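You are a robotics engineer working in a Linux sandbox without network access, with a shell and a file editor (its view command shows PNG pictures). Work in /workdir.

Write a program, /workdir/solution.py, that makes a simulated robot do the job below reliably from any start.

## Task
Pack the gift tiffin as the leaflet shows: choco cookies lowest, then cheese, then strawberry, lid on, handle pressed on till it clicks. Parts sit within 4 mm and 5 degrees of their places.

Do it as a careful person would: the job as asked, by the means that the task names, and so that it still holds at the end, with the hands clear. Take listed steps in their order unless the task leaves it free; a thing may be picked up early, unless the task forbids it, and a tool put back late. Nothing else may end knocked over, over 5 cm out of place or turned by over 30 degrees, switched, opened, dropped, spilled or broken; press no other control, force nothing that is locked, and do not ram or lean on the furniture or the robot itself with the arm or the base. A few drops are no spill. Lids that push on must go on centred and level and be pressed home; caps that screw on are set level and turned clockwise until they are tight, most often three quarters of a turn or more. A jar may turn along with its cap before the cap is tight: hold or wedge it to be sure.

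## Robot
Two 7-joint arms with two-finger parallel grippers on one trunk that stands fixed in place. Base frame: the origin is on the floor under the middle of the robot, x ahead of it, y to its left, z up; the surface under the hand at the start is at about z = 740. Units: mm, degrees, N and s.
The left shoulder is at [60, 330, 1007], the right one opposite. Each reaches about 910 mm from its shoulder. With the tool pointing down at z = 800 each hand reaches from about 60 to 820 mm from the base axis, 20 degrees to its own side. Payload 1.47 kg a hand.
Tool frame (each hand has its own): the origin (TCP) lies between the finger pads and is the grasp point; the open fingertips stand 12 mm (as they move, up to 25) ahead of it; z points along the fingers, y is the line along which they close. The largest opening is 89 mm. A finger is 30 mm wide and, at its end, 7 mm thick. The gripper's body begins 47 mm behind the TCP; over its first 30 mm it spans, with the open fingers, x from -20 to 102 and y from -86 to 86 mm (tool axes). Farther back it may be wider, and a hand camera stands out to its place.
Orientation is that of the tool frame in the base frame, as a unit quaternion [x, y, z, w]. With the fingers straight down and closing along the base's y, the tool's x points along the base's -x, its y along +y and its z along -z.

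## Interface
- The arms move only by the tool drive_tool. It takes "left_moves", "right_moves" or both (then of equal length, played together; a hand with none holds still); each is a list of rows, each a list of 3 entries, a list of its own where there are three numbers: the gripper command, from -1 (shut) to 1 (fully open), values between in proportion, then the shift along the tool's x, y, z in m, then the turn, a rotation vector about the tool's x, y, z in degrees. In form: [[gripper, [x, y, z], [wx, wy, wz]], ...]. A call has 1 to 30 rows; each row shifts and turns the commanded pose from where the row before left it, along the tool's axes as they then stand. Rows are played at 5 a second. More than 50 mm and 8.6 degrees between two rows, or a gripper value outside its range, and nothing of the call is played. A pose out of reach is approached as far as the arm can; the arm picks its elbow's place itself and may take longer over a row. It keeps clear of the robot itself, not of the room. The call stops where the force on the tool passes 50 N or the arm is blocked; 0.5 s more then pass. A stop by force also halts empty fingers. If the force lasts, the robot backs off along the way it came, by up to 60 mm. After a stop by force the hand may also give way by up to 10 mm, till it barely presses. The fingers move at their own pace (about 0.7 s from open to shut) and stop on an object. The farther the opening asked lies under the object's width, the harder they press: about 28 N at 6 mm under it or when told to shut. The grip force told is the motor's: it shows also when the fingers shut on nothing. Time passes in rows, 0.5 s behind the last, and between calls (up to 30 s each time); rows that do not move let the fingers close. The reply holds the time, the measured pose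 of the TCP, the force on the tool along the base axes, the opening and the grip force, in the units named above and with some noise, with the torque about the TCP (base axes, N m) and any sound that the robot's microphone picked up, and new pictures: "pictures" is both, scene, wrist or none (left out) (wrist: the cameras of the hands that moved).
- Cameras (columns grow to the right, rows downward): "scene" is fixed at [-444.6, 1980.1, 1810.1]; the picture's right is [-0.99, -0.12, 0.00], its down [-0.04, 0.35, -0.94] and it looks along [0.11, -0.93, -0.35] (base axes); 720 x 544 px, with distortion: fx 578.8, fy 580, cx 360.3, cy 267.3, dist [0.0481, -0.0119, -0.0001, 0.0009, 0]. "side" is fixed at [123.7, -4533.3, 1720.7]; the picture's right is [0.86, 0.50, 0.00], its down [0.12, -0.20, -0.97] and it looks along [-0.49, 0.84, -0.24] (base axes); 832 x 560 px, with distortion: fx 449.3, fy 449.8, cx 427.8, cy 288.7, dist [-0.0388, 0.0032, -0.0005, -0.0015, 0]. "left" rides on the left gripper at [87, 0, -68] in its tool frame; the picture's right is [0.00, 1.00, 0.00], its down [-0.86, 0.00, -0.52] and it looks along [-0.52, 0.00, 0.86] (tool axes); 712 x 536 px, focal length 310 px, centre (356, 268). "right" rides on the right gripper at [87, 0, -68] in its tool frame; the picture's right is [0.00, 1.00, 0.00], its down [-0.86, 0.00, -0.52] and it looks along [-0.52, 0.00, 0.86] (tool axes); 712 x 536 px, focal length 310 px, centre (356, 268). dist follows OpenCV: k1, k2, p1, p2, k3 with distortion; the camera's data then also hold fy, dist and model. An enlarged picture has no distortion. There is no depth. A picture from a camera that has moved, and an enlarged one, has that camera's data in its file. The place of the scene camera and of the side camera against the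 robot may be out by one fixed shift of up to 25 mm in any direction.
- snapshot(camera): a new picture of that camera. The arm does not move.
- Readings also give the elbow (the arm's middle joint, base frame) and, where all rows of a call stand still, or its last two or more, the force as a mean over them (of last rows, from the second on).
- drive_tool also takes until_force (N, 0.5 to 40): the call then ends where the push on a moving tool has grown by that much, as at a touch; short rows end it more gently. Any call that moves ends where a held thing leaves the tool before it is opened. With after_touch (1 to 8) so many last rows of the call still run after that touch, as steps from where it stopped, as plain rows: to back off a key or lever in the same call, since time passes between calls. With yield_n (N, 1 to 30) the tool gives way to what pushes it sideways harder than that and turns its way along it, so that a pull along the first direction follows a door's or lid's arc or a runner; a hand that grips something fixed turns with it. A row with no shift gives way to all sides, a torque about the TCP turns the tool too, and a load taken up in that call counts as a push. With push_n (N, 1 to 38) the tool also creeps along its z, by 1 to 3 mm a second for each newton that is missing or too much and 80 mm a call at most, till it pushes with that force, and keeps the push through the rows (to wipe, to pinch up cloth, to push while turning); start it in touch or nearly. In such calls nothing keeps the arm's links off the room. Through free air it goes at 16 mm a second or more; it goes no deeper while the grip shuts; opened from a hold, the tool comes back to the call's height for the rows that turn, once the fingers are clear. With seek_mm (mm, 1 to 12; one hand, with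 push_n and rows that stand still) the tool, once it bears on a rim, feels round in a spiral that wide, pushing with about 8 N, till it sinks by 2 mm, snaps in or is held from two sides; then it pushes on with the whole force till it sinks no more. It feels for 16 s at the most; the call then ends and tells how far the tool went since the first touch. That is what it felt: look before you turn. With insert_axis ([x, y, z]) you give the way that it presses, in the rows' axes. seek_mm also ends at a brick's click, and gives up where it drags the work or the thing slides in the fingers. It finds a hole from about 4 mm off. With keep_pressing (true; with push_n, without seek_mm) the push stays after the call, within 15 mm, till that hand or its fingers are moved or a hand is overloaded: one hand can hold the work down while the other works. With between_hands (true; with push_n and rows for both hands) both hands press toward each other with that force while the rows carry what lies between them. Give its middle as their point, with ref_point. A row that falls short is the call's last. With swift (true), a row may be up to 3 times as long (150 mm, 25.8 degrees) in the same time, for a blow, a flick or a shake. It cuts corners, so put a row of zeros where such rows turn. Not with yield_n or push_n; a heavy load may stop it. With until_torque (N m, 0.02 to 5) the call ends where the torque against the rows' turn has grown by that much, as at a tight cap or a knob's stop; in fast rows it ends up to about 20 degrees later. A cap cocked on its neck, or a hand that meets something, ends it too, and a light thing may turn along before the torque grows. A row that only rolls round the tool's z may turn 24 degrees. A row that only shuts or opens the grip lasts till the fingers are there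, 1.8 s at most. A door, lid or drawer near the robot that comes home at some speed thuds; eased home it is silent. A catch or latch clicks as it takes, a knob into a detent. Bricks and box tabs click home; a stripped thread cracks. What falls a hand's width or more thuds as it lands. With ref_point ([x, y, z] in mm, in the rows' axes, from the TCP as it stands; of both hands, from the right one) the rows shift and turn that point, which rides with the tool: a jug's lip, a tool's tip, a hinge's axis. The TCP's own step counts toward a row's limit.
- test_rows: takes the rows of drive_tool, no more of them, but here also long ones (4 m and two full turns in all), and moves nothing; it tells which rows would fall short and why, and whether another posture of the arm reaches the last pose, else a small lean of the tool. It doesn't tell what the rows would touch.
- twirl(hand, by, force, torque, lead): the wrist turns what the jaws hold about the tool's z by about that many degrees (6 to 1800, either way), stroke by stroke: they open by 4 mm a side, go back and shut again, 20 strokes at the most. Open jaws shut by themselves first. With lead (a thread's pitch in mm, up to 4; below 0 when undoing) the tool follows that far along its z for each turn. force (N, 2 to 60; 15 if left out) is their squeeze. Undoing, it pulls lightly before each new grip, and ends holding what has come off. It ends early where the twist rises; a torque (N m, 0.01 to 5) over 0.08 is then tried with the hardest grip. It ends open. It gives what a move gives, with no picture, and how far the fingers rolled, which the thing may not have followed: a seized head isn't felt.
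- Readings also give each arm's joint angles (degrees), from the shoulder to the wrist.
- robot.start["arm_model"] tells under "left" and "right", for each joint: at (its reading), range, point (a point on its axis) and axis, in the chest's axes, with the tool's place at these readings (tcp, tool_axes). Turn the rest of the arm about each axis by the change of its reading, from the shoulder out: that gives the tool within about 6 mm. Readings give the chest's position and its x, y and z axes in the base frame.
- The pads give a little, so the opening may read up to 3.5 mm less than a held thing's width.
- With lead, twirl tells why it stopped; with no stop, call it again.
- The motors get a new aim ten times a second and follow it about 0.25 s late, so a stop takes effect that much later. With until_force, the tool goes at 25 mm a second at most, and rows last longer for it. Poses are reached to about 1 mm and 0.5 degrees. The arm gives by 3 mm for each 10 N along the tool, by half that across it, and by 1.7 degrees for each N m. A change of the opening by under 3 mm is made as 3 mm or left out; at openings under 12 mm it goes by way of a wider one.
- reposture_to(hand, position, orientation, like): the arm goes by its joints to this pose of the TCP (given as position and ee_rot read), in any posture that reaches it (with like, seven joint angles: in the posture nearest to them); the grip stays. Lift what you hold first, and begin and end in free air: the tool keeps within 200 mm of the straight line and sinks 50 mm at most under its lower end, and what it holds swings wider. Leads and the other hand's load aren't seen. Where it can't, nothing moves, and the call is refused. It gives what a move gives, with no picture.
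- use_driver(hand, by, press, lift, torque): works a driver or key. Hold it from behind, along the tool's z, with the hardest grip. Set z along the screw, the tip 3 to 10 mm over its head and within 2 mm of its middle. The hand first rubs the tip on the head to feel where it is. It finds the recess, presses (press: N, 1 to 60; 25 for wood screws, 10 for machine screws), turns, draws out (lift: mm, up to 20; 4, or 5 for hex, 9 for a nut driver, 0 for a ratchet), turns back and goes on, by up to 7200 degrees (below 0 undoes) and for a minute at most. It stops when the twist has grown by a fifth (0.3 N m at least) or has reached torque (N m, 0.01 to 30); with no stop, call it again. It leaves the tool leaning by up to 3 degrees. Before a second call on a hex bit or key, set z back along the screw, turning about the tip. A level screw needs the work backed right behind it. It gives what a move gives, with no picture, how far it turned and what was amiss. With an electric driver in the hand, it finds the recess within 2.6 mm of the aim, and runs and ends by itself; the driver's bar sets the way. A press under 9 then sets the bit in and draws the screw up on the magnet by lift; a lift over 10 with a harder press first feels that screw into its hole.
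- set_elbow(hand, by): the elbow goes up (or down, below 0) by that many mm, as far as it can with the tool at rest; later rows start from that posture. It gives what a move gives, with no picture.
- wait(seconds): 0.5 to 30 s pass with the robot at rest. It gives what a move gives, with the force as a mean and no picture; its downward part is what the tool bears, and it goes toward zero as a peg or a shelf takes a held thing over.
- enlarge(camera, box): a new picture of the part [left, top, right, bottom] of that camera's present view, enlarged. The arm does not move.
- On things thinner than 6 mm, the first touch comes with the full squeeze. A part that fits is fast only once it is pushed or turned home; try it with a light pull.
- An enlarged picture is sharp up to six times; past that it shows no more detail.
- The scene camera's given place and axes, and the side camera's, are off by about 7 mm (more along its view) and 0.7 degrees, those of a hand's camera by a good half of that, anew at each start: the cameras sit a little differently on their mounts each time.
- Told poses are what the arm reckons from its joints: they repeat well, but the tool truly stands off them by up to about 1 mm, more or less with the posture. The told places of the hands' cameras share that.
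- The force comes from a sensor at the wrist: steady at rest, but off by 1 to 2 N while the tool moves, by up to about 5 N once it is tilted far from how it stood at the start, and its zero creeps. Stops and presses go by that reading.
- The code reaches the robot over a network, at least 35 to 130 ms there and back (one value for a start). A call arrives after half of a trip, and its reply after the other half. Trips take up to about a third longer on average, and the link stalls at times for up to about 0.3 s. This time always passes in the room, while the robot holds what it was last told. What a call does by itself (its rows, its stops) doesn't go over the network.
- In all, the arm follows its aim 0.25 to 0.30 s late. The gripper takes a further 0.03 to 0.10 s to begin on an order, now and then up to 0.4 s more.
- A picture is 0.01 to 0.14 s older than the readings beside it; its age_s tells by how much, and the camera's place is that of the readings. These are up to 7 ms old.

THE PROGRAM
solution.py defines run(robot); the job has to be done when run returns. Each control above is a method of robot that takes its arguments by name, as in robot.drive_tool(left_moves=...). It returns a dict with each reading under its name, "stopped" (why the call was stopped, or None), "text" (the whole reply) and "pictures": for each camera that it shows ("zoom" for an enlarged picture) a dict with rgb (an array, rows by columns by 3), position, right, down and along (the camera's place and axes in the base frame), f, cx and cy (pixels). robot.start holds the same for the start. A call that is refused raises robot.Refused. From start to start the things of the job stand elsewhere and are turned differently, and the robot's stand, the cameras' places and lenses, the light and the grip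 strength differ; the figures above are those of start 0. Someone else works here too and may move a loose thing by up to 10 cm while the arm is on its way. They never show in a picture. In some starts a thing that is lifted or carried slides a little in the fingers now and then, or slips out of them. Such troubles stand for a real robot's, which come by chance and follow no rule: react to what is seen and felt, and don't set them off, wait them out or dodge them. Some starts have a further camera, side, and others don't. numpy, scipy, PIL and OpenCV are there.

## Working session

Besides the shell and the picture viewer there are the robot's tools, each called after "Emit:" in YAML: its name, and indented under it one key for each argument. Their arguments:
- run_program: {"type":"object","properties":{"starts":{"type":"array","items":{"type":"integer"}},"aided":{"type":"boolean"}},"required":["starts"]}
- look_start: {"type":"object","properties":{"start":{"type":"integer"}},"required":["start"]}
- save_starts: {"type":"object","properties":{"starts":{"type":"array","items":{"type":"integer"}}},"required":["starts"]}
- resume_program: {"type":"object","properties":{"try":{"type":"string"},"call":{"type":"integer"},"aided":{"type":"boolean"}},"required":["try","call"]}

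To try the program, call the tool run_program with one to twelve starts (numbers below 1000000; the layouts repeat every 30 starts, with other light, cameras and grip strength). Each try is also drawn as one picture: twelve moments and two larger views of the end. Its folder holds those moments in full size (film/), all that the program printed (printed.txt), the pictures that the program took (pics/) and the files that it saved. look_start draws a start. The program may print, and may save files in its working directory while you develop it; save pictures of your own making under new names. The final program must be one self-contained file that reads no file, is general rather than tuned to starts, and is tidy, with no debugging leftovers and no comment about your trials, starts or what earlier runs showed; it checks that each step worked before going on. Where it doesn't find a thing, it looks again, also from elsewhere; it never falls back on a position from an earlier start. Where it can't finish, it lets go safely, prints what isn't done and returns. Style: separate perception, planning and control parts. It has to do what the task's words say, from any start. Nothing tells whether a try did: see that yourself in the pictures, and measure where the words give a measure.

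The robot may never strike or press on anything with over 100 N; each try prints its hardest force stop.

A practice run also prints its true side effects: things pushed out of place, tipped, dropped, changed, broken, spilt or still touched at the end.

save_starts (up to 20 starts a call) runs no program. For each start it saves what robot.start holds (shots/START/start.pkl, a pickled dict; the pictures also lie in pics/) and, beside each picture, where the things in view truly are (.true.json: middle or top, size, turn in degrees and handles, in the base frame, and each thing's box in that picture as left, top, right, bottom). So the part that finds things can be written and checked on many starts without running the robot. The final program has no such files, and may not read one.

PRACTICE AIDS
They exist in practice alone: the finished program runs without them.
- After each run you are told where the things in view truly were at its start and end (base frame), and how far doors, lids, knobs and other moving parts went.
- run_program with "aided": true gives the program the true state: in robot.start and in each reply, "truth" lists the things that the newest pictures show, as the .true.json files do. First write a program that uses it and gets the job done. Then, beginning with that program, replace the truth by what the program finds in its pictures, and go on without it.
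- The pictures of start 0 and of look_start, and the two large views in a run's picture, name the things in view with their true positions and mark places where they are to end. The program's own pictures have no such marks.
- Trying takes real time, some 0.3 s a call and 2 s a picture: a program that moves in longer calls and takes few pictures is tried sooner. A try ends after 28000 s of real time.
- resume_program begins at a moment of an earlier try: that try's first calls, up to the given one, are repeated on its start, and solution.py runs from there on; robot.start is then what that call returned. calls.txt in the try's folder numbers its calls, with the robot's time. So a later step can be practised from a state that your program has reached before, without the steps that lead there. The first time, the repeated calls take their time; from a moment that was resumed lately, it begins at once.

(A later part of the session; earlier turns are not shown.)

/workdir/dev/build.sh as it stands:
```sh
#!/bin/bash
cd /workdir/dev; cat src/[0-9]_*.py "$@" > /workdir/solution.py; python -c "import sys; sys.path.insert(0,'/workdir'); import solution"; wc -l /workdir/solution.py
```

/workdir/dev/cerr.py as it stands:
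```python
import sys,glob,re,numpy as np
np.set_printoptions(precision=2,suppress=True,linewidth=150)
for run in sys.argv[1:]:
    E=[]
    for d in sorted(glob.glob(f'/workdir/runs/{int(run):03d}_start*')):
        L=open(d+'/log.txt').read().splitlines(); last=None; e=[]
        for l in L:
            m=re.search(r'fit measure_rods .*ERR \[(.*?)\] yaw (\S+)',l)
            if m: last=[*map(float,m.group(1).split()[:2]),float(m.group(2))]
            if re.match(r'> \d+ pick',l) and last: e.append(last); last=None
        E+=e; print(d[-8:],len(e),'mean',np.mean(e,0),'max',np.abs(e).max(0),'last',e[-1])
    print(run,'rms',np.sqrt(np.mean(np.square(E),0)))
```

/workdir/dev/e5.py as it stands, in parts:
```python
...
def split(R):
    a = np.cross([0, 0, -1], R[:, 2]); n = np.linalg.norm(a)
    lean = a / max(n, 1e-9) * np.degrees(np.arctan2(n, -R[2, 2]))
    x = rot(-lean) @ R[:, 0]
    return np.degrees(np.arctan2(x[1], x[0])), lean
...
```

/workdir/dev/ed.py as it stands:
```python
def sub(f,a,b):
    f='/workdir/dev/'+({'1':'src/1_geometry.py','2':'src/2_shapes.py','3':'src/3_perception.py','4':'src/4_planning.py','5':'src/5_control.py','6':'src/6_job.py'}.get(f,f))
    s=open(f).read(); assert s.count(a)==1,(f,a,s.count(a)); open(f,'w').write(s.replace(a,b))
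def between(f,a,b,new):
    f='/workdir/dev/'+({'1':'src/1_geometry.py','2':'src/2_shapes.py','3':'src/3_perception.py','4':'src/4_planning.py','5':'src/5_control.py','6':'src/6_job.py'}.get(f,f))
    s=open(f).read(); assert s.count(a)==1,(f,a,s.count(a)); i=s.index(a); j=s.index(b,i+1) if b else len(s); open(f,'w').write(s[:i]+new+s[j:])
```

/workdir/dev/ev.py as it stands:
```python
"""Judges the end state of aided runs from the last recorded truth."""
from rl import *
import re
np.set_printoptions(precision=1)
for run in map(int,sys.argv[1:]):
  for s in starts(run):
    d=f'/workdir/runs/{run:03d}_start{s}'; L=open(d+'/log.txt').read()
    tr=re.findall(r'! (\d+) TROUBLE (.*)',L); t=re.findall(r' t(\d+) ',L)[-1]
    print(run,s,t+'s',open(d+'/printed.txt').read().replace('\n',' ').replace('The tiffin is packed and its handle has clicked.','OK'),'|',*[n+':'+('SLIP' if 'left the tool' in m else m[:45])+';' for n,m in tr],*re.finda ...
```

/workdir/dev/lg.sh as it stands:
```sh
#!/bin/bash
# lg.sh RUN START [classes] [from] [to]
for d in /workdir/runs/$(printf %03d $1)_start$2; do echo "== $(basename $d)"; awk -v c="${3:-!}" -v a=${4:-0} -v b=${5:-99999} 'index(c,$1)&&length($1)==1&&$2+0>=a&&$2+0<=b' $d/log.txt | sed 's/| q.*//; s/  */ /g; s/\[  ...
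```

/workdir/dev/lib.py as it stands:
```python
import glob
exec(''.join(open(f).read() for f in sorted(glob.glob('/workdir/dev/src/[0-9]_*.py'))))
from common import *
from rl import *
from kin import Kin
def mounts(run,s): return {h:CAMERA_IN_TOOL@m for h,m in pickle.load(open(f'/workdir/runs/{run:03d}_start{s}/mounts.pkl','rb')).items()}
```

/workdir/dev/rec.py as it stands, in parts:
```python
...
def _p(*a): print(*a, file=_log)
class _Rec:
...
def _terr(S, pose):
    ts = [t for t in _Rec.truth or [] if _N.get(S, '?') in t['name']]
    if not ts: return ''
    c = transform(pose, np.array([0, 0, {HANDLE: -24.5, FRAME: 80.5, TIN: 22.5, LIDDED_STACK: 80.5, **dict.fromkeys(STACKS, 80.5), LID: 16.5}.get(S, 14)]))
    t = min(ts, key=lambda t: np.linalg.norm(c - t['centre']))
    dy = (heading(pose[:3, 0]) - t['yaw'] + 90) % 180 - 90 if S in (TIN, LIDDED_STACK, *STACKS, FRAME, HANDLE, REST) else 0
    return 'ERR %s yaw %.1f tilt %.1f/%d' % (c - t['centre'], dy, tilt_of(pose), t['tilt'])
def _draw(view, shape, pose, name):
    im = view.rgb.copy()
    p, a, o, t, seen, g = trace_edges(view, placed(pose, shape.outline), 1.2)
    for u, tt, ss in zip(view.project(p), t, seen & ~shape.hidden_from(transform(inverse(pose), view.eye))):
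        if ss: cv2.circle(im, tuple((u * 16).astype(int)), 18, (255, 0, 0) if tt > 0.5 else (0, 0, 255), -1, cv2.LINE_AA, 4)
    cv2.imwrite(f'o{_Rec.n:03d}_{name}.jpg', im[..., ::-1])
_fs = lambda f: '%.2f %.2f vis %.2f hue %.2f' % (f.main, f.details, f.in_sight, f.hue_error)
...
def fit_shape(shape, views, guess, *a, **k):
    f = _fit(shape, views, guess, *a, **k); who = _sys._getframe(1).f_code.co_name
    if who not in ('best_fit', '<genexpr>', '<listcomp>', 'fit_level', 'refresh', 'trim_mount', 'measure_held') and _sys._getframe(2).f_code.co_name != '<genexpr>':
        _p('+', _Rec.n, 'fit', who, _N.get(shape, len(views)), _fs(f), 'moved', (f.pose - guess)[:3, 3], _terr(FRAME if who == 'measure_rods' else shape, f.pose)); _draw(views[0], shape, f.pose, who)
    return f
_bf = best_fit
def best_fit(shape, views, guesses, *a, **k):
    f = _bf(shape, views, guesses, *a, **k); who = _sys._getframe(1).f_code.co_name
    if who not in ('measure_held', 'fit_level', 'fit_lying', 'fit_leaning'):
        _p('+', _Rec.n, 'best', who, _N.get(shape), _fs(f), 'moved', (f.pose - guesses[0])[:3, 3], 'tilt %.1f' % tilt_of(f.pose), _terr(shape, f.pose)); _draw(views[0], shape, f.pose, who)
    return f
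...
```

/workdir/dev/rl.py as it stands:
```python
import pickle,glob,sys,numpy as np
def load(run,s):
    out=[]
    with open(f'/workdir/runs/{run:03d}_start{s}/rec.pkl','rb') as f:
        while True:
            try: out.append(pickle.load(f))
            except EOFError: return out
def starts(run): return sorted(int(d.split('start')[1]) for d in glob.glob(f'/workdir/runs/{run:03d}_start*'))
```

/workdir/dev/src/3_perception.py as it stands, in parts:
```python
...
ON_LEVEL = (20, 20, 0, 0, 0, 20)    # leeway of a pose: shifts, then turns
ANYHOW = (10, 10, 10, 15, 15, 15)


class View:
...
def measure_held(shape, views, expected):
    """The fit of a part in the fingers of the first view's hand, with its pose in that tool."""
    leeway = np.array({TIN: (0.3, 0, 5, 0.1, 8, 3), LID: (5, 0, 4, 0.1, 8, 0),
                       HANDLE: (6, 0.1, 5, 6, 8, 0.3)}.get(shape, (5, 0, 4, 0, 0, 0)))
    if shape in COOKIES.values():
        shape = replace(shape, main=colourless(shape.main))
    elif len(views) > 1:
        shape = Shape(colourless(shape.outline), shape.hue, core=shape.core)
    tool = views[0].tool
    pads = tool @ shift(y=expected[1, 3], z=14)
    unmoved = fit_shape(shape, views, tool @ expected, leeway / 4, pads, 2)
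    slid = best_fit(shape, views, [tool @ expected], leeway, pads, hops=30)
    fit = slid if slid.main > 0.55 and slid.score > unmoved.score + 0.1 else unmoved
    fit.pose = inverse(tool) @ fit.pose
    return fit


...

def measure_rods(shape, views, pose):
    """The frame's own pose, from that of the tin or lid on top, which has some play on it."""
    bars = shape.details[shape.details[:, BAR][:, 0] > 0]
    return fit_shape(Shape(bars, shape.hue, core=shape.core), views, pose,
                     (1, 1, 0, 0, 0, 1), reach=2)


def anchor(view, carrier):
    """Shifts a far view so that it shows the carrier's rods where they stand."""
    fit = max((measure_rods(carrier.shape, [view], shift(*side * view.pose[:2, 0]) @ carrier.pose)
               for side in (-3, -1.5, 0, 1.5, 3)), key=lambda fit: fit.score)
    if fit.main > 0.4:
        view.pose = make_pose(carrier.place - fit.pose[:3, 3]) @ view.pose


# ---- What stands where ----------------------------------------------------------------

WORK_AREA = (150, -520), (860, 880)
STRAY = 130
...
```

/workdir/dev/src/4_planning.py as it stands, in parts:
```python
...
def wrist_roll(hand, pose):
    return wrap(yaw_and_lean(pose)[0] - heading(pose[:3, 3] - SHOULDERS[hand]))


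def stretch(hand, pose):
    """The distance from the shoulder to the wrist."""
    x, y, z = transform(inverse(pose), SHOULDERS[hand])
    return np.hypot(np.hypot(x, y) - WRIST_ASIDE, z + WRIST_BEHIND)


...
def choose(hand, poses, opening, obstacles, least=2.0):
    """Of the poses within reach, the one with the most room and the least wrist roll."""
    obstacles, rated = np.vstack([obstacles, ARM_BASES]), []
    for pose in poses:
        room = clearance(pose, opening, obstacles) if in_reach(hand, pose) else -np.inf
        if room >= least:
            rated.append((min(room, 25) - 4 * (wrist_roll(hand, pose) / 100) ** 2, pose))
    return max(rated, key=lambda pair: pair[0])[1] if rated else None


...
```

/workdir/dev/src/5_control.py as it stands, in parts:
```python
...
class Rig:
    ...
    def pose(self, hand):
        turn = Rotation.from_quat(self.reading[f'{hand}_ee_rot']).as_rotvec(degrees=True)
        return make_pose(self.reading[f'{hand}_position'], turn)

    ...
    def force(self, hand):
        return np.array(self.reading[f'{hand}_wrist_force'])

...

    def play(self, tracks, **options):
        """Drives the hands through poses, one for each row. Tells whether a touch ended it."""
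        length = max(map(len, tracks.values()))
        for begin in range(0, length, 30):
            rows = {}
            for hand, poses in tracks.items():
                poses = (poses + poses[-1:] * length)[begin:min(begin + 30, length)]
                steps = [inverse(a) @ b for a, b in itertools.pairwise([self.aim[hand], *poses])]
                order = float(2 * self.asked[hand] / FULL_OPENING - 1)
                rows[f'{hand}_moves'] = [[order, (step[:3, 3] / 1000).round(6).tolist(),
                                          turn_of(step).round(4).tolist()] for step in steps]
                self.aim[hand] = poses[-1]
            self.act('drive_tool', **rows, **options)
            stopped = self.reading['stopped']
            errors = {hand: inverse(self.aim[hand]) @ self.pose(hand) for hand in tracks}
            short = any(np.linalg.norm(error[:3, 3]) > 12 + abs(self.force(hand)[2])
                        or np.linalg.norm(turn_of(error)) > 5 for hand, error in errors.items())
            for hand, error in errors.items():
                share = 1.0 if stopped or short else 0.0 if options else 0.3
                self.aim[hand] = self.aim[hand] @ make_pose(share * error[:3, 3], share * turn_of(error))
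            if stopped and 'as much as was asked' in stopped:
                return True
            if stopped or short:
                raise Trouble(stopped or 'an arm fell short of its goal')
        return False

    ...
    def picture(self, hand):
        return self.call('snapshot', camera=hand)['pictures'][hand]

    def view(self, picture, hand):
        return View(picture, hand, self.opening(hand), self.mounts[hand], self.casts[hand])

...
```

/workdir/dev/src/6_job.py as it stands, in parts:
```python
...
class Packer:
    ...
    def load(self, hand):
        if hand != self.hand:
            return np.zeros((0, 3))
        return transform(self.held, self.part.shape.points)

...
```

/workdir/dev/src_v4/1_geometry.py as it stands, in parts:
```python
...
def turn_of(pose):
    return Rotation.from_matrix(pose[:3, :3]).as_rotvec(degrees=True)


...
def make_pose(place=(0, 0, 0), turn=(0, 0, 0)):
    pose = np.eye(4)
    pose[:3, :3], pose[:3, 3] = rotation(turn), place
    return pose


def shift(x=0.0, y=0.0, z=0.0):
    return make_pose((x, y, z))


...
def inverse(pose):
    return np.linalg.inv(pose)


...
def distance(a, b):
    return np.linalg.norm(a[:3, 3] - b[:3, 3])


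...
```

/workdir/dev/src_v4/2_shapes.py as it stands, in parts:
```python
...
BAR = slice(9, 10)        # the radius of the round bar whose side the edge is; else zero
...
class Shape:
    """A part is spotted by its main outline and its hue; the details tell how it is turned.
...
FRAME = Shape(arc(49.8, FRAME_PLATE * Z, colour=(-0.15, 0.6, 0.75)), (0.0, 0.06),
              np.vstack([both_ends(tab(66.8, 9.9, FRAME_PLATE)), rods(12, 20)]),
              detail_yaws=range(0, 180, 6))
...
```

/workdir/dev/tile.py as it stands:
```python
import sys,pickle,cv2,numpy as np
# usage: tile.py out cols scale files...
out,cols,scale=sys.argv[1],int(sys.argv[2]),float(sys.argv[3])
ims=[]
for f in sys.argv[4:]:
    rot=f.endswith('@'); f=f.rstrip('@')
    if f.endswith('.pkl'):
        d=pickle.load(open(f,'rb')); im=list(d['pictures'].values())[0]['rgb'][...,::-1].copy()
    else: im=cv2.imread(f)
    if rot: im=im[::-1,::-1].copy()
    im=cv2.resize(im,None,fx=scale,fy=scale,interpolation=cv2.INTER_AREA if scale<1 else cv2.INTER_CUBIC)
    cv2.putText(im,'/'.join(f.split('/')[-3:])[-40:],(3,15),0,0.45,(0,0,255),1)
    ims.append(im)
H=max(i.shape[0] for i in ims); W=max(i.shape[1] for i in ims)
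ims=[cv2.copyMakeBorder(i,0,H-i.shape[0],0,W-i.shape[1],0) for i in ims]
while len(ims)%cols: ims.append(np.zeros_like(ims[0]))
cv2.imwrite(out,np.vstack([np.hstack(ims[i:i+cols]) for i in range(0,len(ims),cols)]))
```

Emit:
run_program:
  starts: [86,79,83,51]
  aided: true

```text
start 86: the program ran to its end; ended at 930 s after 433 calls; force stops 0; side effects: none; picture: runs/024_start86/film.png
truly, at the start (base frame, mm): tiffin carrier frame middle [556.0, 244.0, 820.0], turned -37.0 degrees; enamel tin middle [499.0, 502.0, 762.0], turned -59.0 degrees; choco cookie stack middle [340.0, -59.0, 754.0], turned 104.0 degrees; enamel tin middle [379.0, 222.0, 762.0], turned 105.0 degrees; cheese cookie stack middle [442.0, -256.0, 754.0], turned 56.0 degrees; enamel tin middle [641.0, 706.0, 762.0], turned -166.0 degrees; strawberry cookie stack middle [458.0, 65.0, 754.0], turned 42.0 degrees; enamel lid middle [565.0, 83.0, 756.0], turned 92.0 degrees; carrying handle middle [662.0, -62.0, 748.0], turned 122.0 degrees; handle rest middle [570.0, -100.0, 752.0], turned -90.0 degrees
truly, at the end (base frame, mm): tiffin carrier frame middle [556.0, 243.0, 820.0], turned -37.0 degrees; enamel tin middle [557.0, 244.0, 809.0], turned -37.0 degrees; choco cookie stack middle [556.0, 244.0, 766.0], turned 144.0 degrees; enamel tin middle [557.0, 244.0, 767.0], turned 143.0 degrees; cheese cookie stack middle [555.0, 244.0, 808.0], turned 125.0 degrees; enamel tin middle [556.0, 243.0, 851.0], turned 143.0 degrees; strawberry cookie stack middle [555.0, 243.0, 850.0], turned 168.0 degrees; enamel lid middle [557.0, 242.0, 884.0], turned 111.0 degrees; carrying handle middle [556.0, 243.0, 921.0], turned 143.0 degrees
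The tiffin is packed and its handle has clicked.
cpu 66

start 79: the program ran to its end; ended at 863 s after 396 calls; force stops 0; side effects: none; picture: runs/024_start79/film.png
truly, at the start (base frame, mm): tiffin carrier frame middle [279.0, 249.0, 820.0], turned 32.0 degrees; enamel tin middle [278.0, 548.0, 762.0], turned -69.0 degrees; choco cookie stack middle [419.0, -162.0, 754.0], turned -10.0 degrees; enamel tin middle [465.0, 513.0, 762.0], turned 6.0 degrees; cheese cookie stack middle [256.0, 42.0, 754.0], turned -138.0 degrees; enamel tin middle [285.0, 762.0, 762.0], turned 86.0 degrees; strawberry cookie stack middle [442.0, 184.0, 754.0], turned 53.0 degrees; enamel lid middle [486.0, 333.0, 756.0], turned -145.0 degrees; carrying handle middle [477.0, 13.0, 756.0], turned -87.0 degrees; handle rest middle [526.0, -62.0, 752.0], turned -63.0 degrees; tiffin leaflet middle [727.0, 280.0, 873.0], turned -83.0 degrees
truly, at the end (base frame, mm): tiffin carrier frame middle [280.0, 249.0, 820.0], turned 33.0 degrees; enamel tin middle [281.0, 249.0, 767.0], turned -147.0 degrees; choco cookie stack middle [281.0, 249.0, 766.0], turned 21.0 degrees; enamel tin middle [281.0, 249.0, 809.0], turned 33.0 degrees; cheese cookie stack middle [279.0, 249.0, 808.0], turned -82.0 degrees; enamel tin middle [281.0, 250.0, 851.0], turned 33.0 degrees; strawberry cookie stack middle [279.0, 248.0, 850.0], turned 93.0 degrees; enamel lid middle [279.0, 250.0, 884.0], turned -148.0 degrees; carrying handle middle [280.0, 249.0, 921.0], turned -147.0 degrees; pineapple roll pack middle [380.0, -840.0, 749.0], turned -5.0 degrees
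The tiffin is packed and its handle has clicked.
cpu 62

start 83: the program ran to its end; ended at 880 s after 398 calls; force stops 0; side effects: none; picture: runs/024_start83/film.png
truly, at the start (base frame, mm): tiffin carrier frame middle [442.0, 240.0, 820.0], turned -10.0 degrees; enamel tin middle [469.0, 433.0, 762.0], turned 65.0 degrees; choco cookie stack middle [578.0, 88.0, 754.0], turned 177.0 degrees; enamel tin middle [637.0, 553.0, 762.0], turned -91.0 degrees; cheese cookie stack middle [340.0, 1.0, 754.0], turned 1.0 degrees; enamel tin middle [451.0, 630.0, 762.0], turned 141.0 degrees; strawberry cookie stack middle [625.0, 371.0, 754.0], turned -152.0 degrees; enamel lid middle [617.0, 235.0, 756.0], turned 114.0 degrees; carrying handle middle [462.0, -2.0, 748.0], turned -174.0 degrees; handle rest middle [570.0, -50.0, 752.0], turned -90.0 degrees; tiffin leaflet middle [794.0, 248.0, 873.0], turned -89.0 degrees
truly, at the end (base frame, mm): tiffin carrier frame middle [444.0, 240.0, 820.0], turned -11.0 degrees; enamel tin middle [444.0, 239.0, 767.0], turned -11.0 degrees; choco cookie stack middle [443.0, 240.0, 766.0], turned -152.0 degrees; enamel tin middle [444.0, 240.0, 809.0], turned 169.0 degrees; cheese cookie stack middle [443.0, 239.0, 808.0], turned 3.0 degrees; enamel tin middle [444.0, 239.0, 851.0], turned 169.0 degrees; strawberry cookie stack middle [442.0, 240.0, 850.0], turned -176.0 degrees; enamel lid middle [443.0, 239.0, 884.0], turned 159.0 degrees; carrying handle middle [444.0, 240.0, 921.0], turned 169.0 degrees
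The tiffin is packed and its handle has clicked.
cpu 66

start 51: the program ran to its end; ended at 909 s after 424 calls; force stops 0; side effects: none; picture: runs/024_start51/film.png
truly, at the start (base frame, mm): tiffin carrier frame middle [611.0, 94.0, 820.0], turned 1.0 degrees; enamel tin middle [498.0, 260.0, 762.0], turned -40.0 degrees; choco cookie stack middle [639.0, -64.0, 754.0], turned 170.0 degrees; enamel tin middle [469.0, 429.0, 762.0], turned 169.0 degrees; cheese cookie stack middle [521.0, -68.0, 754.0], turned -172.0 degrees; enamel tin middle [447.0, 619.0, 762.0], turned 97.0 degrees; strawberry cookie stack middle [393.0, -129.0, 754.0], turned 74.0 degrees; enamel lid middle [420.0, -335.0, 756.0], turned -179.0 degrees; carrying handle middle [321.0, 5.0, 748.0], turned -108.0 degrees; handle rest middle [570.0, -200.0, 752.0], turned -90.0 degrees
truly, at the end (base frame, mm): tiffin carrier frame middle [611.0, 94.0, 820.0], turned 2.0 degrees; enamel tin middle [612.0, 94.0, 767.0], turned 2.0 degrees; choco cookie stack middle [612.0, 95.0, 766.0], turned 168.0 degrees; enamel tin middle [612.0, 93.0, 809.0], turned -178.0 degrees; cheese cookie stack middle [611.0, 94.0, 808.0], turned -180.0 degrees; enamel tin middle [612.0, 93.0, 851.0], turned 1.0 degrees; strawberry cookie stack middle [611.0, 94.0, 850.0], turned 145.0 degrees; enamel lid middle [611.0, 93.0, 884.0], turned -141.0 degrees; carrying handle middle [611.0, 94.0, 921.0], turned -178.0 degrees
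The tiffin is packed and its handle has clicked.
cpu 67
```

```bash
cd /workdir/dev; python ev.py 24; python cerr.py 24; ./lg.sh 24 83 '!>' | cut -c1-150 | head -40; ./lg.sh 22 45 '+' | grep -E "fit (follow|measure_rods|line_up)" | sed 's/vis.*ERR/ERR/; s/ tilt.*//; s/^+ //; s/fit //' | cut -c1-90 | paste - - - | head -12
```

```text
24 51 909s OK cpu 67  | 95:SLIP; 357:SLIP; 373:the fingers did not get down around the handl; lay_down lay_down lay_down lay_down lay_down lay_down
24 79 863s OK cpu 62  | 59:the tin met no seat; 344:SLIP; lay_down lay_down lay_down lay_down lay_down
24 83 880s OK cpu 66  | 91:the choco cookies had moved; lay_down lay_down lay_down lay_down lay_down lay_down push_home handle
24 86 930s OK cpu 66  | 223:the tin did not show in the fingers; 227:the tin did not show in the fingers; 274:the strawberry cookies had moved; lay_down lay_down lay_down lay_down lay_down lay_down lay_down push_home handle
_start51 8 mean [ 0.01  0.36 -0.03] max [0.4 0.8 0.6] last [0.0, 0.0, -0.1]
_start79 8 mean [-0.12 -0.16  0.04] max [0.3 0.6 0.2] last [-0.1, -0.6, 0.2]
_start83 8 mean [-0.46 -0.54 -0.17] max [1.  0.7 0.3] last [-1.0, -0.7, -0.3]
_start86 8 mean [-0.15 -1.43  0.09] max [0.4 2.6 0.3] last [0.3, -2.6, -0.3]
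24 rms [0.32 0.83 0.25]
== 024_start83
> 21 pick tin left
! 29 lay_down left
! 36 hunt tin
! 40 locate tin True hunt [462.3 419.6 740.] moved 2 ERR [0.3 -1.4 0.5] yaw 0.8 tilt 0.0/0
> 40 pick tin left
> 48 seat
> 65 pick choco cookies left
! 73 lay_down left
! 80 hunt choco cookies
! 84 locate choco cookies True hunt [459. 418.6 740.] moved 1 ERR [0. -1.4 -0.] yaw 0.0 tilt 0.0/0
> 84 pick choco cookies left
! 91 locate choco cookies True follow [512.3 379.6 740.] moved 67 ERR [0.3 -0.4 -0.] yaw 0.0 tilt 0.0/0
! 91 TROUBLE the choco cookies had moved
> 91 recover choco cookies
! 93 hunt choco cookies
! 97 locate choco cookies True hunt [512.6 378. 740.] moved 2 ERR [0.6 -2. -0.] yaw 0.0 tilt 0.0/0
> 97 pick choco cookies left
> 105 seat
> 122 pick tin left
! 131 lay_down left
! 138 hunt tin
! 142 locate tin True hunt [462.2 420.4 740.] moved 2 ERR [0.2 -0.6 0.5] yaw 0.6 tilt 0.0/0
> 142 pick tin left
> 150 seat
> 167 pick cheese cookies left
! 175 lay_down left
! 182 hunt cheese cookies
! 186 locate cheese cookies True hunt [458.7 417.4 740.] moved 3 ERR [-0.3 -1.6 -0.] yaw 0.0 tilt 0.0/0
> 186 pick cheese cookies left
> 194 seat
> 211 pick tin left
> 219 seat
> 236 pick strawberry cookies left
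! 244 lay_down left
! 251 hunt strawberry cookies
! 255 locate strawberry cookies True hunt [520. 399.8 740.] moved 1 ERR [0. -0.2 -0.] yaw 0.0 tilt 0.0/0
> 255 pick strawberry cookies left
> 263 seat
> 280 pick lid left
22 follow frame 0.84 0.88 ERR [-1.7 0.6 0.5] yaw -0.4	22 measure_rods None 0.92 0.92 ERR [-1.7 0.6 0.5] yaw -0.4	24 follow enamel tin 0.74 0.75 ERR [-1.1 0.3 0.5] yaw -0.4
26 follow enamel tin 0.86 0.92 ERR [-1.3 0.5 0.5] yaw -0.1	33 line_up frame 0.76 0.89 ERR [-1.8 0.3 0.5] yaw -0.4	44 follow frame 0.96 0.86 ERR [-1.9 0.8 -0.5] yaw -0.4
44 measure_rods None 0.94 0.94 ERR [-1.9 0.8 -0.5] yaw -0.4	45 follow frame 0.96 0.86 ERR [-2. 0.9 -0.5] yaw -0.4	45 measure_rods None 0.94 0.94 ERR [-1.9 0.9 -0.5] yaw -0.5
51 follow choco 0.87 0.77 ERR [-0.9 0.3 -0.] yaw 0.0	53 follow choco 0.81 0.95 ERR [-0.7 -0.3 -0.] yaw 0.0	60 line_up frame 0.93 0.85 ERR [-1.9 -0.5 -0.5] yaw 0.2
72 follow frame 0.94 0.76 ERR [-2.9 1.6 -0.5] yaw -0.1	72 measure_rods None 0.97 0.97 ERR [-2. 1.3 -0.5] yaw 0.2	73 follow frame 0.94 0.76 ERR [-3. 1.5 -0.5] yaw -0.2
73 measure_rods None 0.94 0.94 ERR [-2. 1.2 -0.5] yaw 0.1	75 follow enamel tin 0.92 0.84 ERR [-0.8 -1. 0.5] yaw 0.2	77 follow enamel tin 0.82 0.92 ERR [-1. -0.8 0.5] yaw 0.1
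85 line_up frame 0.61 0.85 ERR [-2.4 1.9 -0.5] yaw -0.3	96 follow frame 0.97 0.81 ERR [-2.9 1. 0.5] yaw -0.7	96 measure_rods None 0.93 0.93 ERR [-2.7 1.2 0.5] yaw -0.9
97 follow frame 0.97 0.81 ERR [-2.9 0.9 0.5] yaw -0.8	97 measure_rods None 0.93 0.93 ERR [-2.7 1.2 0.5] yaw -0.9	99 follow cheese 0.93 0.79 ERR [-1.1 0.2 -0.] yaw 0.0
101 follow cheese 0.70 0.87 ERR [-1. -0.3 -0.] yaw 0.0	108 line_up frame 0.73 0.81 ERR [-2.9 1. 0.5] yaw 0.1	119 follow frame 0.95 0.78 ERR [-3.5 0.6 0.5] yaw -0.2
119 measure_rods None 0.95 0.95 ERR [-2.6 0.7 0.5] yaw -0.5	120 follow frame 0.96 0.79 ERR [-3.5 0.7 0.5] yaw -0.2	120 measure_rods None 0.95 0.95 ERR [-2.6 0.8 0.5] yaw -0.5
122 follow enamel tin 0.93 0.82 ERR [-1.1 -1.1 0.5] yaw 0.6	124 follow enamel tin 0.82 0.90 ERR [-1.2 -1.2 0.5] yaw 0.2	132 line_up frame 0.64 0.78 ERR [-2.7 1.1 0.5] yaw 0.3
146 follow frame 0.97 0.88 ERR [-1.6 0.7 0.5] yaw -0.8	146 measure_rods None 0.94 0.94 ERR [-1.5 0.8 0.5] yaw -0.9	147 follow frame 0.97 0.87 ERR [-1.6 0.7 0.5] yaw -0.8
```

```bash
cd /workdir/dev; ./lg.sh 24 86 '+>' | grep -E "measure_rods|follow frame" | sed 's/vis.*moved/moved/; s/ tilt.*//; s/^+ //; s/fit //' | tail -8;  ./lg.sh 24 86 '!+>' 398 415 | cut -c1-170; ./lg.sh 24 86 '!+>' 212 232 | cut -c1-170; grep -E "^. (5[6-9]|6[0-1]) " ../runs/024_start79/log.txt | sed 's/  */ /g; s/\[ /[/g' | cut -c1-190
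```

```text
346 follow frame 0.93 0.74 moved [0.3 -1.3 0.] ERR [0.4 -2.5 0.5] yaw -0.3
346 measure_rods 1 0.94 0.94 moved [0.2 1.2 -0.] ERR [0.6 -1.4 0.5] yaw -0.7
347 follow frame 0.92 0.77 moved [-0.3 -1.1 0.] ERR [0.3 -2.5 0.5] yaw -0.3
349 measure_rods 2 0.80 0.80 moved [0. -0.1 0.] ERR [0.3 -2.6 0.5] yaw -0.3
414 follow frame 0.80 0.56 moved [-0.1 -1.1 0.] ERR [0.2 -3.8 0.5] yaw -0.5
414 measure_rods 1 0.55 0.55 moved [-0.2 -0.9 0.] ERR [0. -4.6 0.5] yaw -0.2
429 follow frame 0.78 0.57 moved [0.2 1. 0.] ERR [0.2 -2.7 0.5] yaw -0.5
429 measure_rods 1 0.57 0.57 moved [0. -1. 0.] ERR [0.2 -3.7 0.5] yaw 0.0
== 024_start86
+ 399 t876 drive l n25 [548. 248.9 961.2] e [0.4 0.7 7.3] 0.3 F [-0.3 1.1 0.9] w 17.6 27.9 TOUCH 
+ 414 fit follow frame 0.80 0.56 vis 1.00 hue 0.13 moved [-0.1 -1.1 0.] ERR [0.2 -3.8 0.5] yaw -0.5 tilt 0.0/0
+ 414 fit measure_rods 1 0.55 0.55 vis 1.00 hue 0.18 moved [-0.2 -0.9 0.] ERR [0. -4.6 0.5] yaw -0.2 tilt 0.0/0
+ 414 best locate_in_seat carrying 0.98 0.89 vis 1.00 hue 0.00 moved [-0.5 2.2 -0.2] tilt 0.3 ERR [-0.4 -1.3 -1.7] yaw -0.0 tilt 0.3/0
! 414 push_home handle
== 024_start86
+ 212 fit follow frame 0.97 0.86 vis 1.00 hue 0.02 moved [0.2 -0.2 0.] ERR [-0.2 -1.5 0.5] yaw 0.4 tilt 0.0/0
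+ 212 fit measure_rods 1 0.95 0.95 vis 1.00 hue 0.03 moved [-0.2 0. 0.] ERR [-0.4 -1.5 0.5] yaw 0.3 tilt 0.0/0
+ 212 best locate_in_seat cheese 0.87 0.93 vis 0.72 hue 0.02 moved [-0.5 0.4 1.1] tilt 1.1 ERR [-0. -1.3 0.6] yaw 0.0 tilt 1.1/0
+ 213 fit follow frame 0.97 0.86 vis 1.00 hue 0.02 moved [0.1 0.1 0.] ERR [-0.3 -1.4 0.5] yaw 0.4 tilt 0.0/0
+ 215 fit measure_rods 2 0.94 0.94 vis 1.00 hue 0.05 moved [0.1 0. 0.] ERR [-0.2 -1.4 0.5] yaw 0.1 tilt 0.0/0
> 215 pick tin left
+ 217 fit follow enamel tin 0.74 0.85 vis 1.00 hue 0.05 moved [-0.3 0.3 -0.] ERR [1.2 -0.3 0.5] yaw -0.0 tilt 0.0/0
+ 219 fit follow enamel tin 0.91 0.93 vis 0.88 hue 0.04 moved [-0.8 0.1 -0.] ERR [0.4 -0.2 0.5] yaw 0.1 tilt 0.0/0
! 223 held enamel tin 0.27 0.43 vis 0.69 hue 0.03 slid [0.3 -0. -1.] [0. 0.7 -0.4] ERR [5.4 1.8 1.3] yaw -9.2 tilt 0.3/1
! 223 TROUBLE the tin did not show in the fingers
> 223 recover tin
+ 224 t509 wait l n0 [641.8 661.8 856.5] e [-0.4 0.4 0.4] 0.2 F [0. 0.6 -0.9] w 6.4 27.9 
! 225 lay_down left
! 227 held enamel tin 0.27 0.41 vis 0.69 hue 0.04 slid [0.3 -0. -0.9] [0. 0.5 -0.4] ERR [5.8 0.3 1.5] yaw -8.6 tilt 0.4/1
! 227 TROUBLE the tin did not show in the fingers
> 227 recover tin
+ 228 t519 wait l n0 [449.2 376.8 855.4] e [-0.6 0.2 -0.4] 0.3 F [0. 0.2 -1.1] w 6.4 27.8 
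! 229 lay_down left
! 231 held enamel tin 0.57 0.88 vis 0.62 hue 0.04 slid [4. -0.8 -2.8] [-0.5 -5.8 -10.8] ERR [-0. 0.6 1.9] yaw 0.5 tilt 7.5/1
. 56 t134 drive l n6 [254.8 284.9 923.5] e [0.3 -0. 0.1] 0.3 F [0.1 -0.2 -0.8] w 5.2 26.3 | q [9 -60 4 167 3 72 43] el 1199
. 57 t137 drive l n12 [255. 284.8 909.5] e [0.4 0.1 0.1] 0.2 F [0.1 -0.1 -0.9] w 5.2 26.9 | q [9 -59 4 170 4 70 43] el 1201
. 58 t142 drive l n24 [255.2 285.3 801.5] e [0.8 0.7 -0.9] 0.3 F [0.2 -0.1 -0.9] w 5.2 27.2 | q [1 -43 20 181 21 42 34] el 1255
. 59 t146 drive l n17 [256. 285.3 798.9] e [1.9 1.2 10.5] 0.2 F [-0.1 -0.1 -0.8] w 5.2 26.5 | q [-1 -42 24 181 24 41 32] el 1256
! 59 TROUBLE the tin met no seat
> 59 recover tin
+ 60 t147 wait l n0 [256. 285.3 798.9] e [1.9 1.2 10.5] 0.2 F [0. -0.2 -0.8] w 5.2 26.2 | q [-1 -42 24 181 24 41 32] el 1256
. 61 t152 drive l n21 [254.6 284.4 983.7] e [0.5 0.3 10.3] 0.3 F [0.2 -0.1 -1.2] w 5.2 26.8 | q [-6 -62 14 157 12 84 32] el 1190
> 61 seat
```

```bash
cd /workdir/dev; python - <<'E'
from lib import *
from collections import Counter
import re
C=Counter()
for run in (22,24):
  for s in starts(run):
    for n,(name,k,rep) in enumerate(load(run,s)):
        if isinstance(rep,dict) and name not in('snapshot','enlarge','start'):
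            for l in rep['text'].splitlines():
                if not l.startswith(('left_', 'right_', 'chest','time','heard')) and 'joints allow' not in l:
                    key=re.sub(r'-?[\d.]+','#',l)
                    C[key]+=1
                    if 'reach' in l: print(run,s,n,l)
for k,v in C.items(): print(v,k[:230])
E
cd ../runs/024_start86; python ../../dev/tile.py ../../dev/a.png 2 1 o346_measure_rods.jpg o349_measure_rods.jpg
```

```text
126 stopped in row # (left hand): the force on the tool changed by as much as was asked; the commanded pose now lies on the row's line, as far along as the tool got
7 stopped in row # (right hand): the force on the tool changed by as much as was asked; the commanded pose now lies on the row's line, as far along as the tool got
1 stopped in row # (right hand): the held thing left the tool; the commanded pose is now the measured one
3 stopped in row # (left hand): the held thing left the tool; the commanded pose is now the measured one
```

View /workdir/dev/a.png

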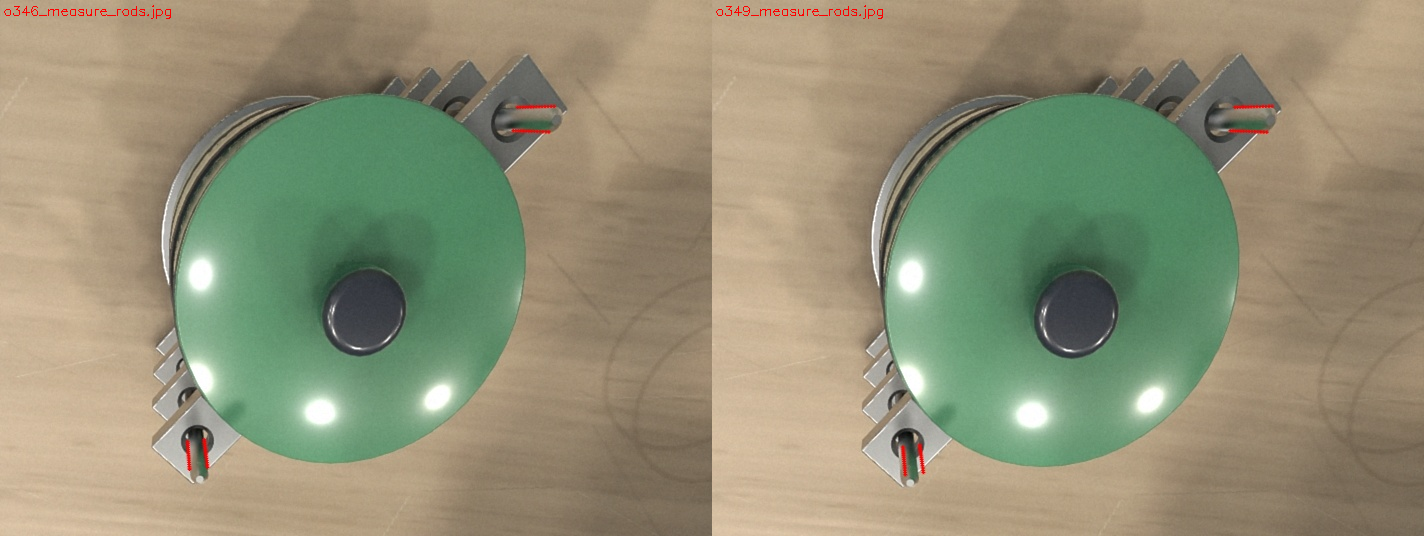

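```bash
cd /workdir/dev; python - <<'E'
from ed import *
between('3','def measure_rods(shape, views, pose):','# ---- What stands where','''def measure_rods(shape, views, pose):
    """The frame's own pose, from that of the tin or lid on top, which has some play on it."""
    bars = Shape(shape.details[shape.details[:, BAR][:, 0] > 0], shape.hue, core=shape.core)
    fits = [fit_shape(bars, views, pose @ shift(*guess), (1, 1, 0, 0, 0, 1), reach=2)
            for guess in itertools.product((-1.2, 0, 1.2), repeat=2)]
    return max(fits, key=lambda fit: fit.main - 0.02 * distance(fit.pose, pose))


def anchor(view, carrier):
    """Shifts a far view so that it shows the carrier's rods where they stand."""
    guesses = [shift(*side * view.pose[:2, 0]) @ carrier.pose for side in (-2.5, 0, 2.5)]
    fit = max((measure_rods(carrier.shape, [view], guess) for guess in guesses),
              key=lambda fit: fit.main - 0.02 * distance(fit.pose, carrier.pose))
    if fit.main > 0.4:
        view.pose = make_pose(carrier.place - fit.pose[:3, 3]) @ view.pose


''')
sub('3','''else unmoved
    fit.pose''','''else unmoved
    if fit.score < 1:
        fit = best_fit(shape, views, [tool @ expected], np.maximum(leeway, TWISTED), pads, hops=40)
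    fit.pose''')
sub('3','''ANYHOW = (10, 10, 10, 15, 15, 15)
''','''ANYHOW = (10, 10, 10, 15, 15, 15)
TWISTED = (3, 1, 3, 5, 8, 10)
''')
sub('4','''            rated.append((min(room, 25) - 4 * (wrist_roll(hand, pose) / 100) ** 2, pose))''',
'''            strain = 4 * (wrist_roll(hand, pose) / 100) ** 2 + max(0, 145 - stretch(hand, pose))
            rated.append((min(room, 25) - strain, pose))''')
sub('4','the one with the most room and the least wrist roll.','the one with the most room and the easiest posture.')
between('5',"            stopped = self.reading['stopped']",'''            if stopped and 'as much''','''            stopped = self.reading['stopped']
            short = any([self.correct_aim(hand, free=not options) for hand in tracks])
''')
sub('5','''    def play(self, tracks''','''    def correct_aim(self, hand, free):
        """Keeps the aim in step with the robot's own; tells whether the hand fell short of it."""
        error, push = inverse(self.aim[hand]) @ self.pose(hand), abs(self.force(hand)[2])
        gap = np.linalg.norm(error[:3, 3])
        short = gap > 12 + push or np.linalg.norm(turn_of(error)) > 5
        share = 1 if self.reading['stopped'] or short or (gap > 3 > push) else 0.3 * free
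        self.aim[hand] = self.aim[hand] @ make_pose(share * error[:3, 3], share * turn_of(error))
        return short

    def play(self, tracks''')
sub('rec.py',"'trim_mount', 'measure_held')","'trim_mount', 'measure_held', 'measure_rods')")
sub('rec.py',"_bf = best_fit\n","""_mr = measure_rods
def measure_rods(shape, views, pose):
    f = _mr(shape, views, pose)
    if _sys._getframe(1).f_code.co_name != '<genexpr>':
        _p('+', _Rec.n, 'fit measure_rods', len(views), _fs(f), 'moved', (f.pose - pose)[:3, 3], _terr(FRAME, f.pose))
        for i, v in enumerate(views): _draw(v, shape, f.pose, 'rods%d' % i)
    return f
_bf = best_fit
""")
E
./build.sh rec.py; python - <<'E'
import re,glob,numpy as np
for d in sorted(glob.glob('/workdir/runs/02[24]_*')):
    for l in open(d+'/log.txt'):
        m=re.search(r' drive . n\d+ \[.*?\] e \[(.*?)\] \S+ F \[(.*?)\]',l)
        if m and 'TOUCH' not in l and 'LEFT' not in l:
            e=np.array(m.group(1).split(),float); F=np.array(m.group(2).split(),float)
            if np.linalg.norm(e)>2.6 and abs(F[2])<3: print(d[-11:],re.sub(' +',' ',l.split('| q')[0])[:130])
E
```

```text
1801 /workdir/solution.py
022_start45 . 70 t157 drive r n27 [ 401.5 -541.1 1076.7] e [ 1.5 -1.1 -3.3] 0.4 F [ 0.6 -0.5 0.1] w 54.9 0.1 
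022_start45 . 169 t366 drive r n26 [ 402.8 -540.5 1078.6] e [ 2.8 -0.5 -1.4] 0.5 F [ 0.7 -0.6 0.3] w 55.6 0.1 
022_start45 . 216 t448 drive r n20 [ 731.2 -250.3 815.6] e [ 0.6 1.1 -2.3] 0.4 F [ 0.2 -0.3 0. ] w 29.6 0.1 
022_start45 . 273 t567 drive l n19 [ 377.9 560.1 1097.8] e [-2.1 0.1 -2.2] 0.2 F [ 0.2 0.3 -0.2] w 30.4 0.0 
022_start79 . 66 t150 drive l n8 [ 233.7 297.1 1039. ] e [ 0.8 2.5 -0.3] 0.4 F [ 0.3 0. -0.1] w 56.3 0.0 
022_start84 . 70 t154 drive r n22 [ 402.6 -540.5 1081.2] e [ 2.6 -0.5 1.2] 0.5 F [0.7 1.1 0.6] w 55.2 0.1 
024_start51 . 366 t777 drive r n26 [317.4 41.3 988.9] e [-0.4 1.1 3.9] 0.5 F [1.1 1. 0.7] w 88.7 0.1 
024_start51 . 367 t779 drive r n4 [ 317.3 40.6 1062.9] e [-0.4 0.1 2.9] 0.4 F [1. 0.9 0.6] w 88.7 0.1 
024_start79 . 59 t146 drive l n17 [256. 285.3 798.9] e [ 1.9 1.2 10.5] 0.2 F [-0.1 -0.1 -0.8] w 5.2 26.5 
024_start79 . 61 t152 drive l n21 [254.6 284.4 983.7] e [ 0.5 0.3 10.3] 0.3 F [ 0.2 -0.1 -1.2] w 5.2 26.8 
024_start79 . 62 t154 drive l n8 [ 229.9 206.6 1037.5] e [0.7 0. 6.7] 0.4 F [ 0.2 0. -0.9] w 5.2 26.8 
024_start79 . 64 t159 drive l n22 [ 308. 307.8 1035.3] e [ 0.8 -0.2 4.5] 0.1 F [ 0. -0.2 -1. ] w 5.2 26.2 
024_start79 . 66 t166 drive l n27 [254.9 285.5 978.3] e [-0.3 0.3 4.9] 0.2 F [ 0.2 -0.2 -0.8] w 5.2 26.4 
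024_start79 . 67 t167 drive l n3 [255.3 285.5 969.3] e [0.1 0.3 2.9] 0.2 F [ 0.1 0. -0.8] w 5.2 26.6 
024_start86 . 382 t840 drive l n17 [ 456.3 -22.5 1061.3] e [ 1. -0.1 2.6] 0.5 F [-0.5 -0.7 0.2] w 37.6 0.0 
```

```bash
cd /workdir/dev; python - <<'E'
from ed import *
sub('5','''        share = 1 if self.reading['stopped'] or short or (gap > 3 > push) else 0.3 * free
''','''        share = 1 if self.reading['stopped'] or short or (gap > 5 and push < 3) else 0.3 * free
''')
E
./build.sh rec.py
```

```text
1801 /workdir/solution.py
```

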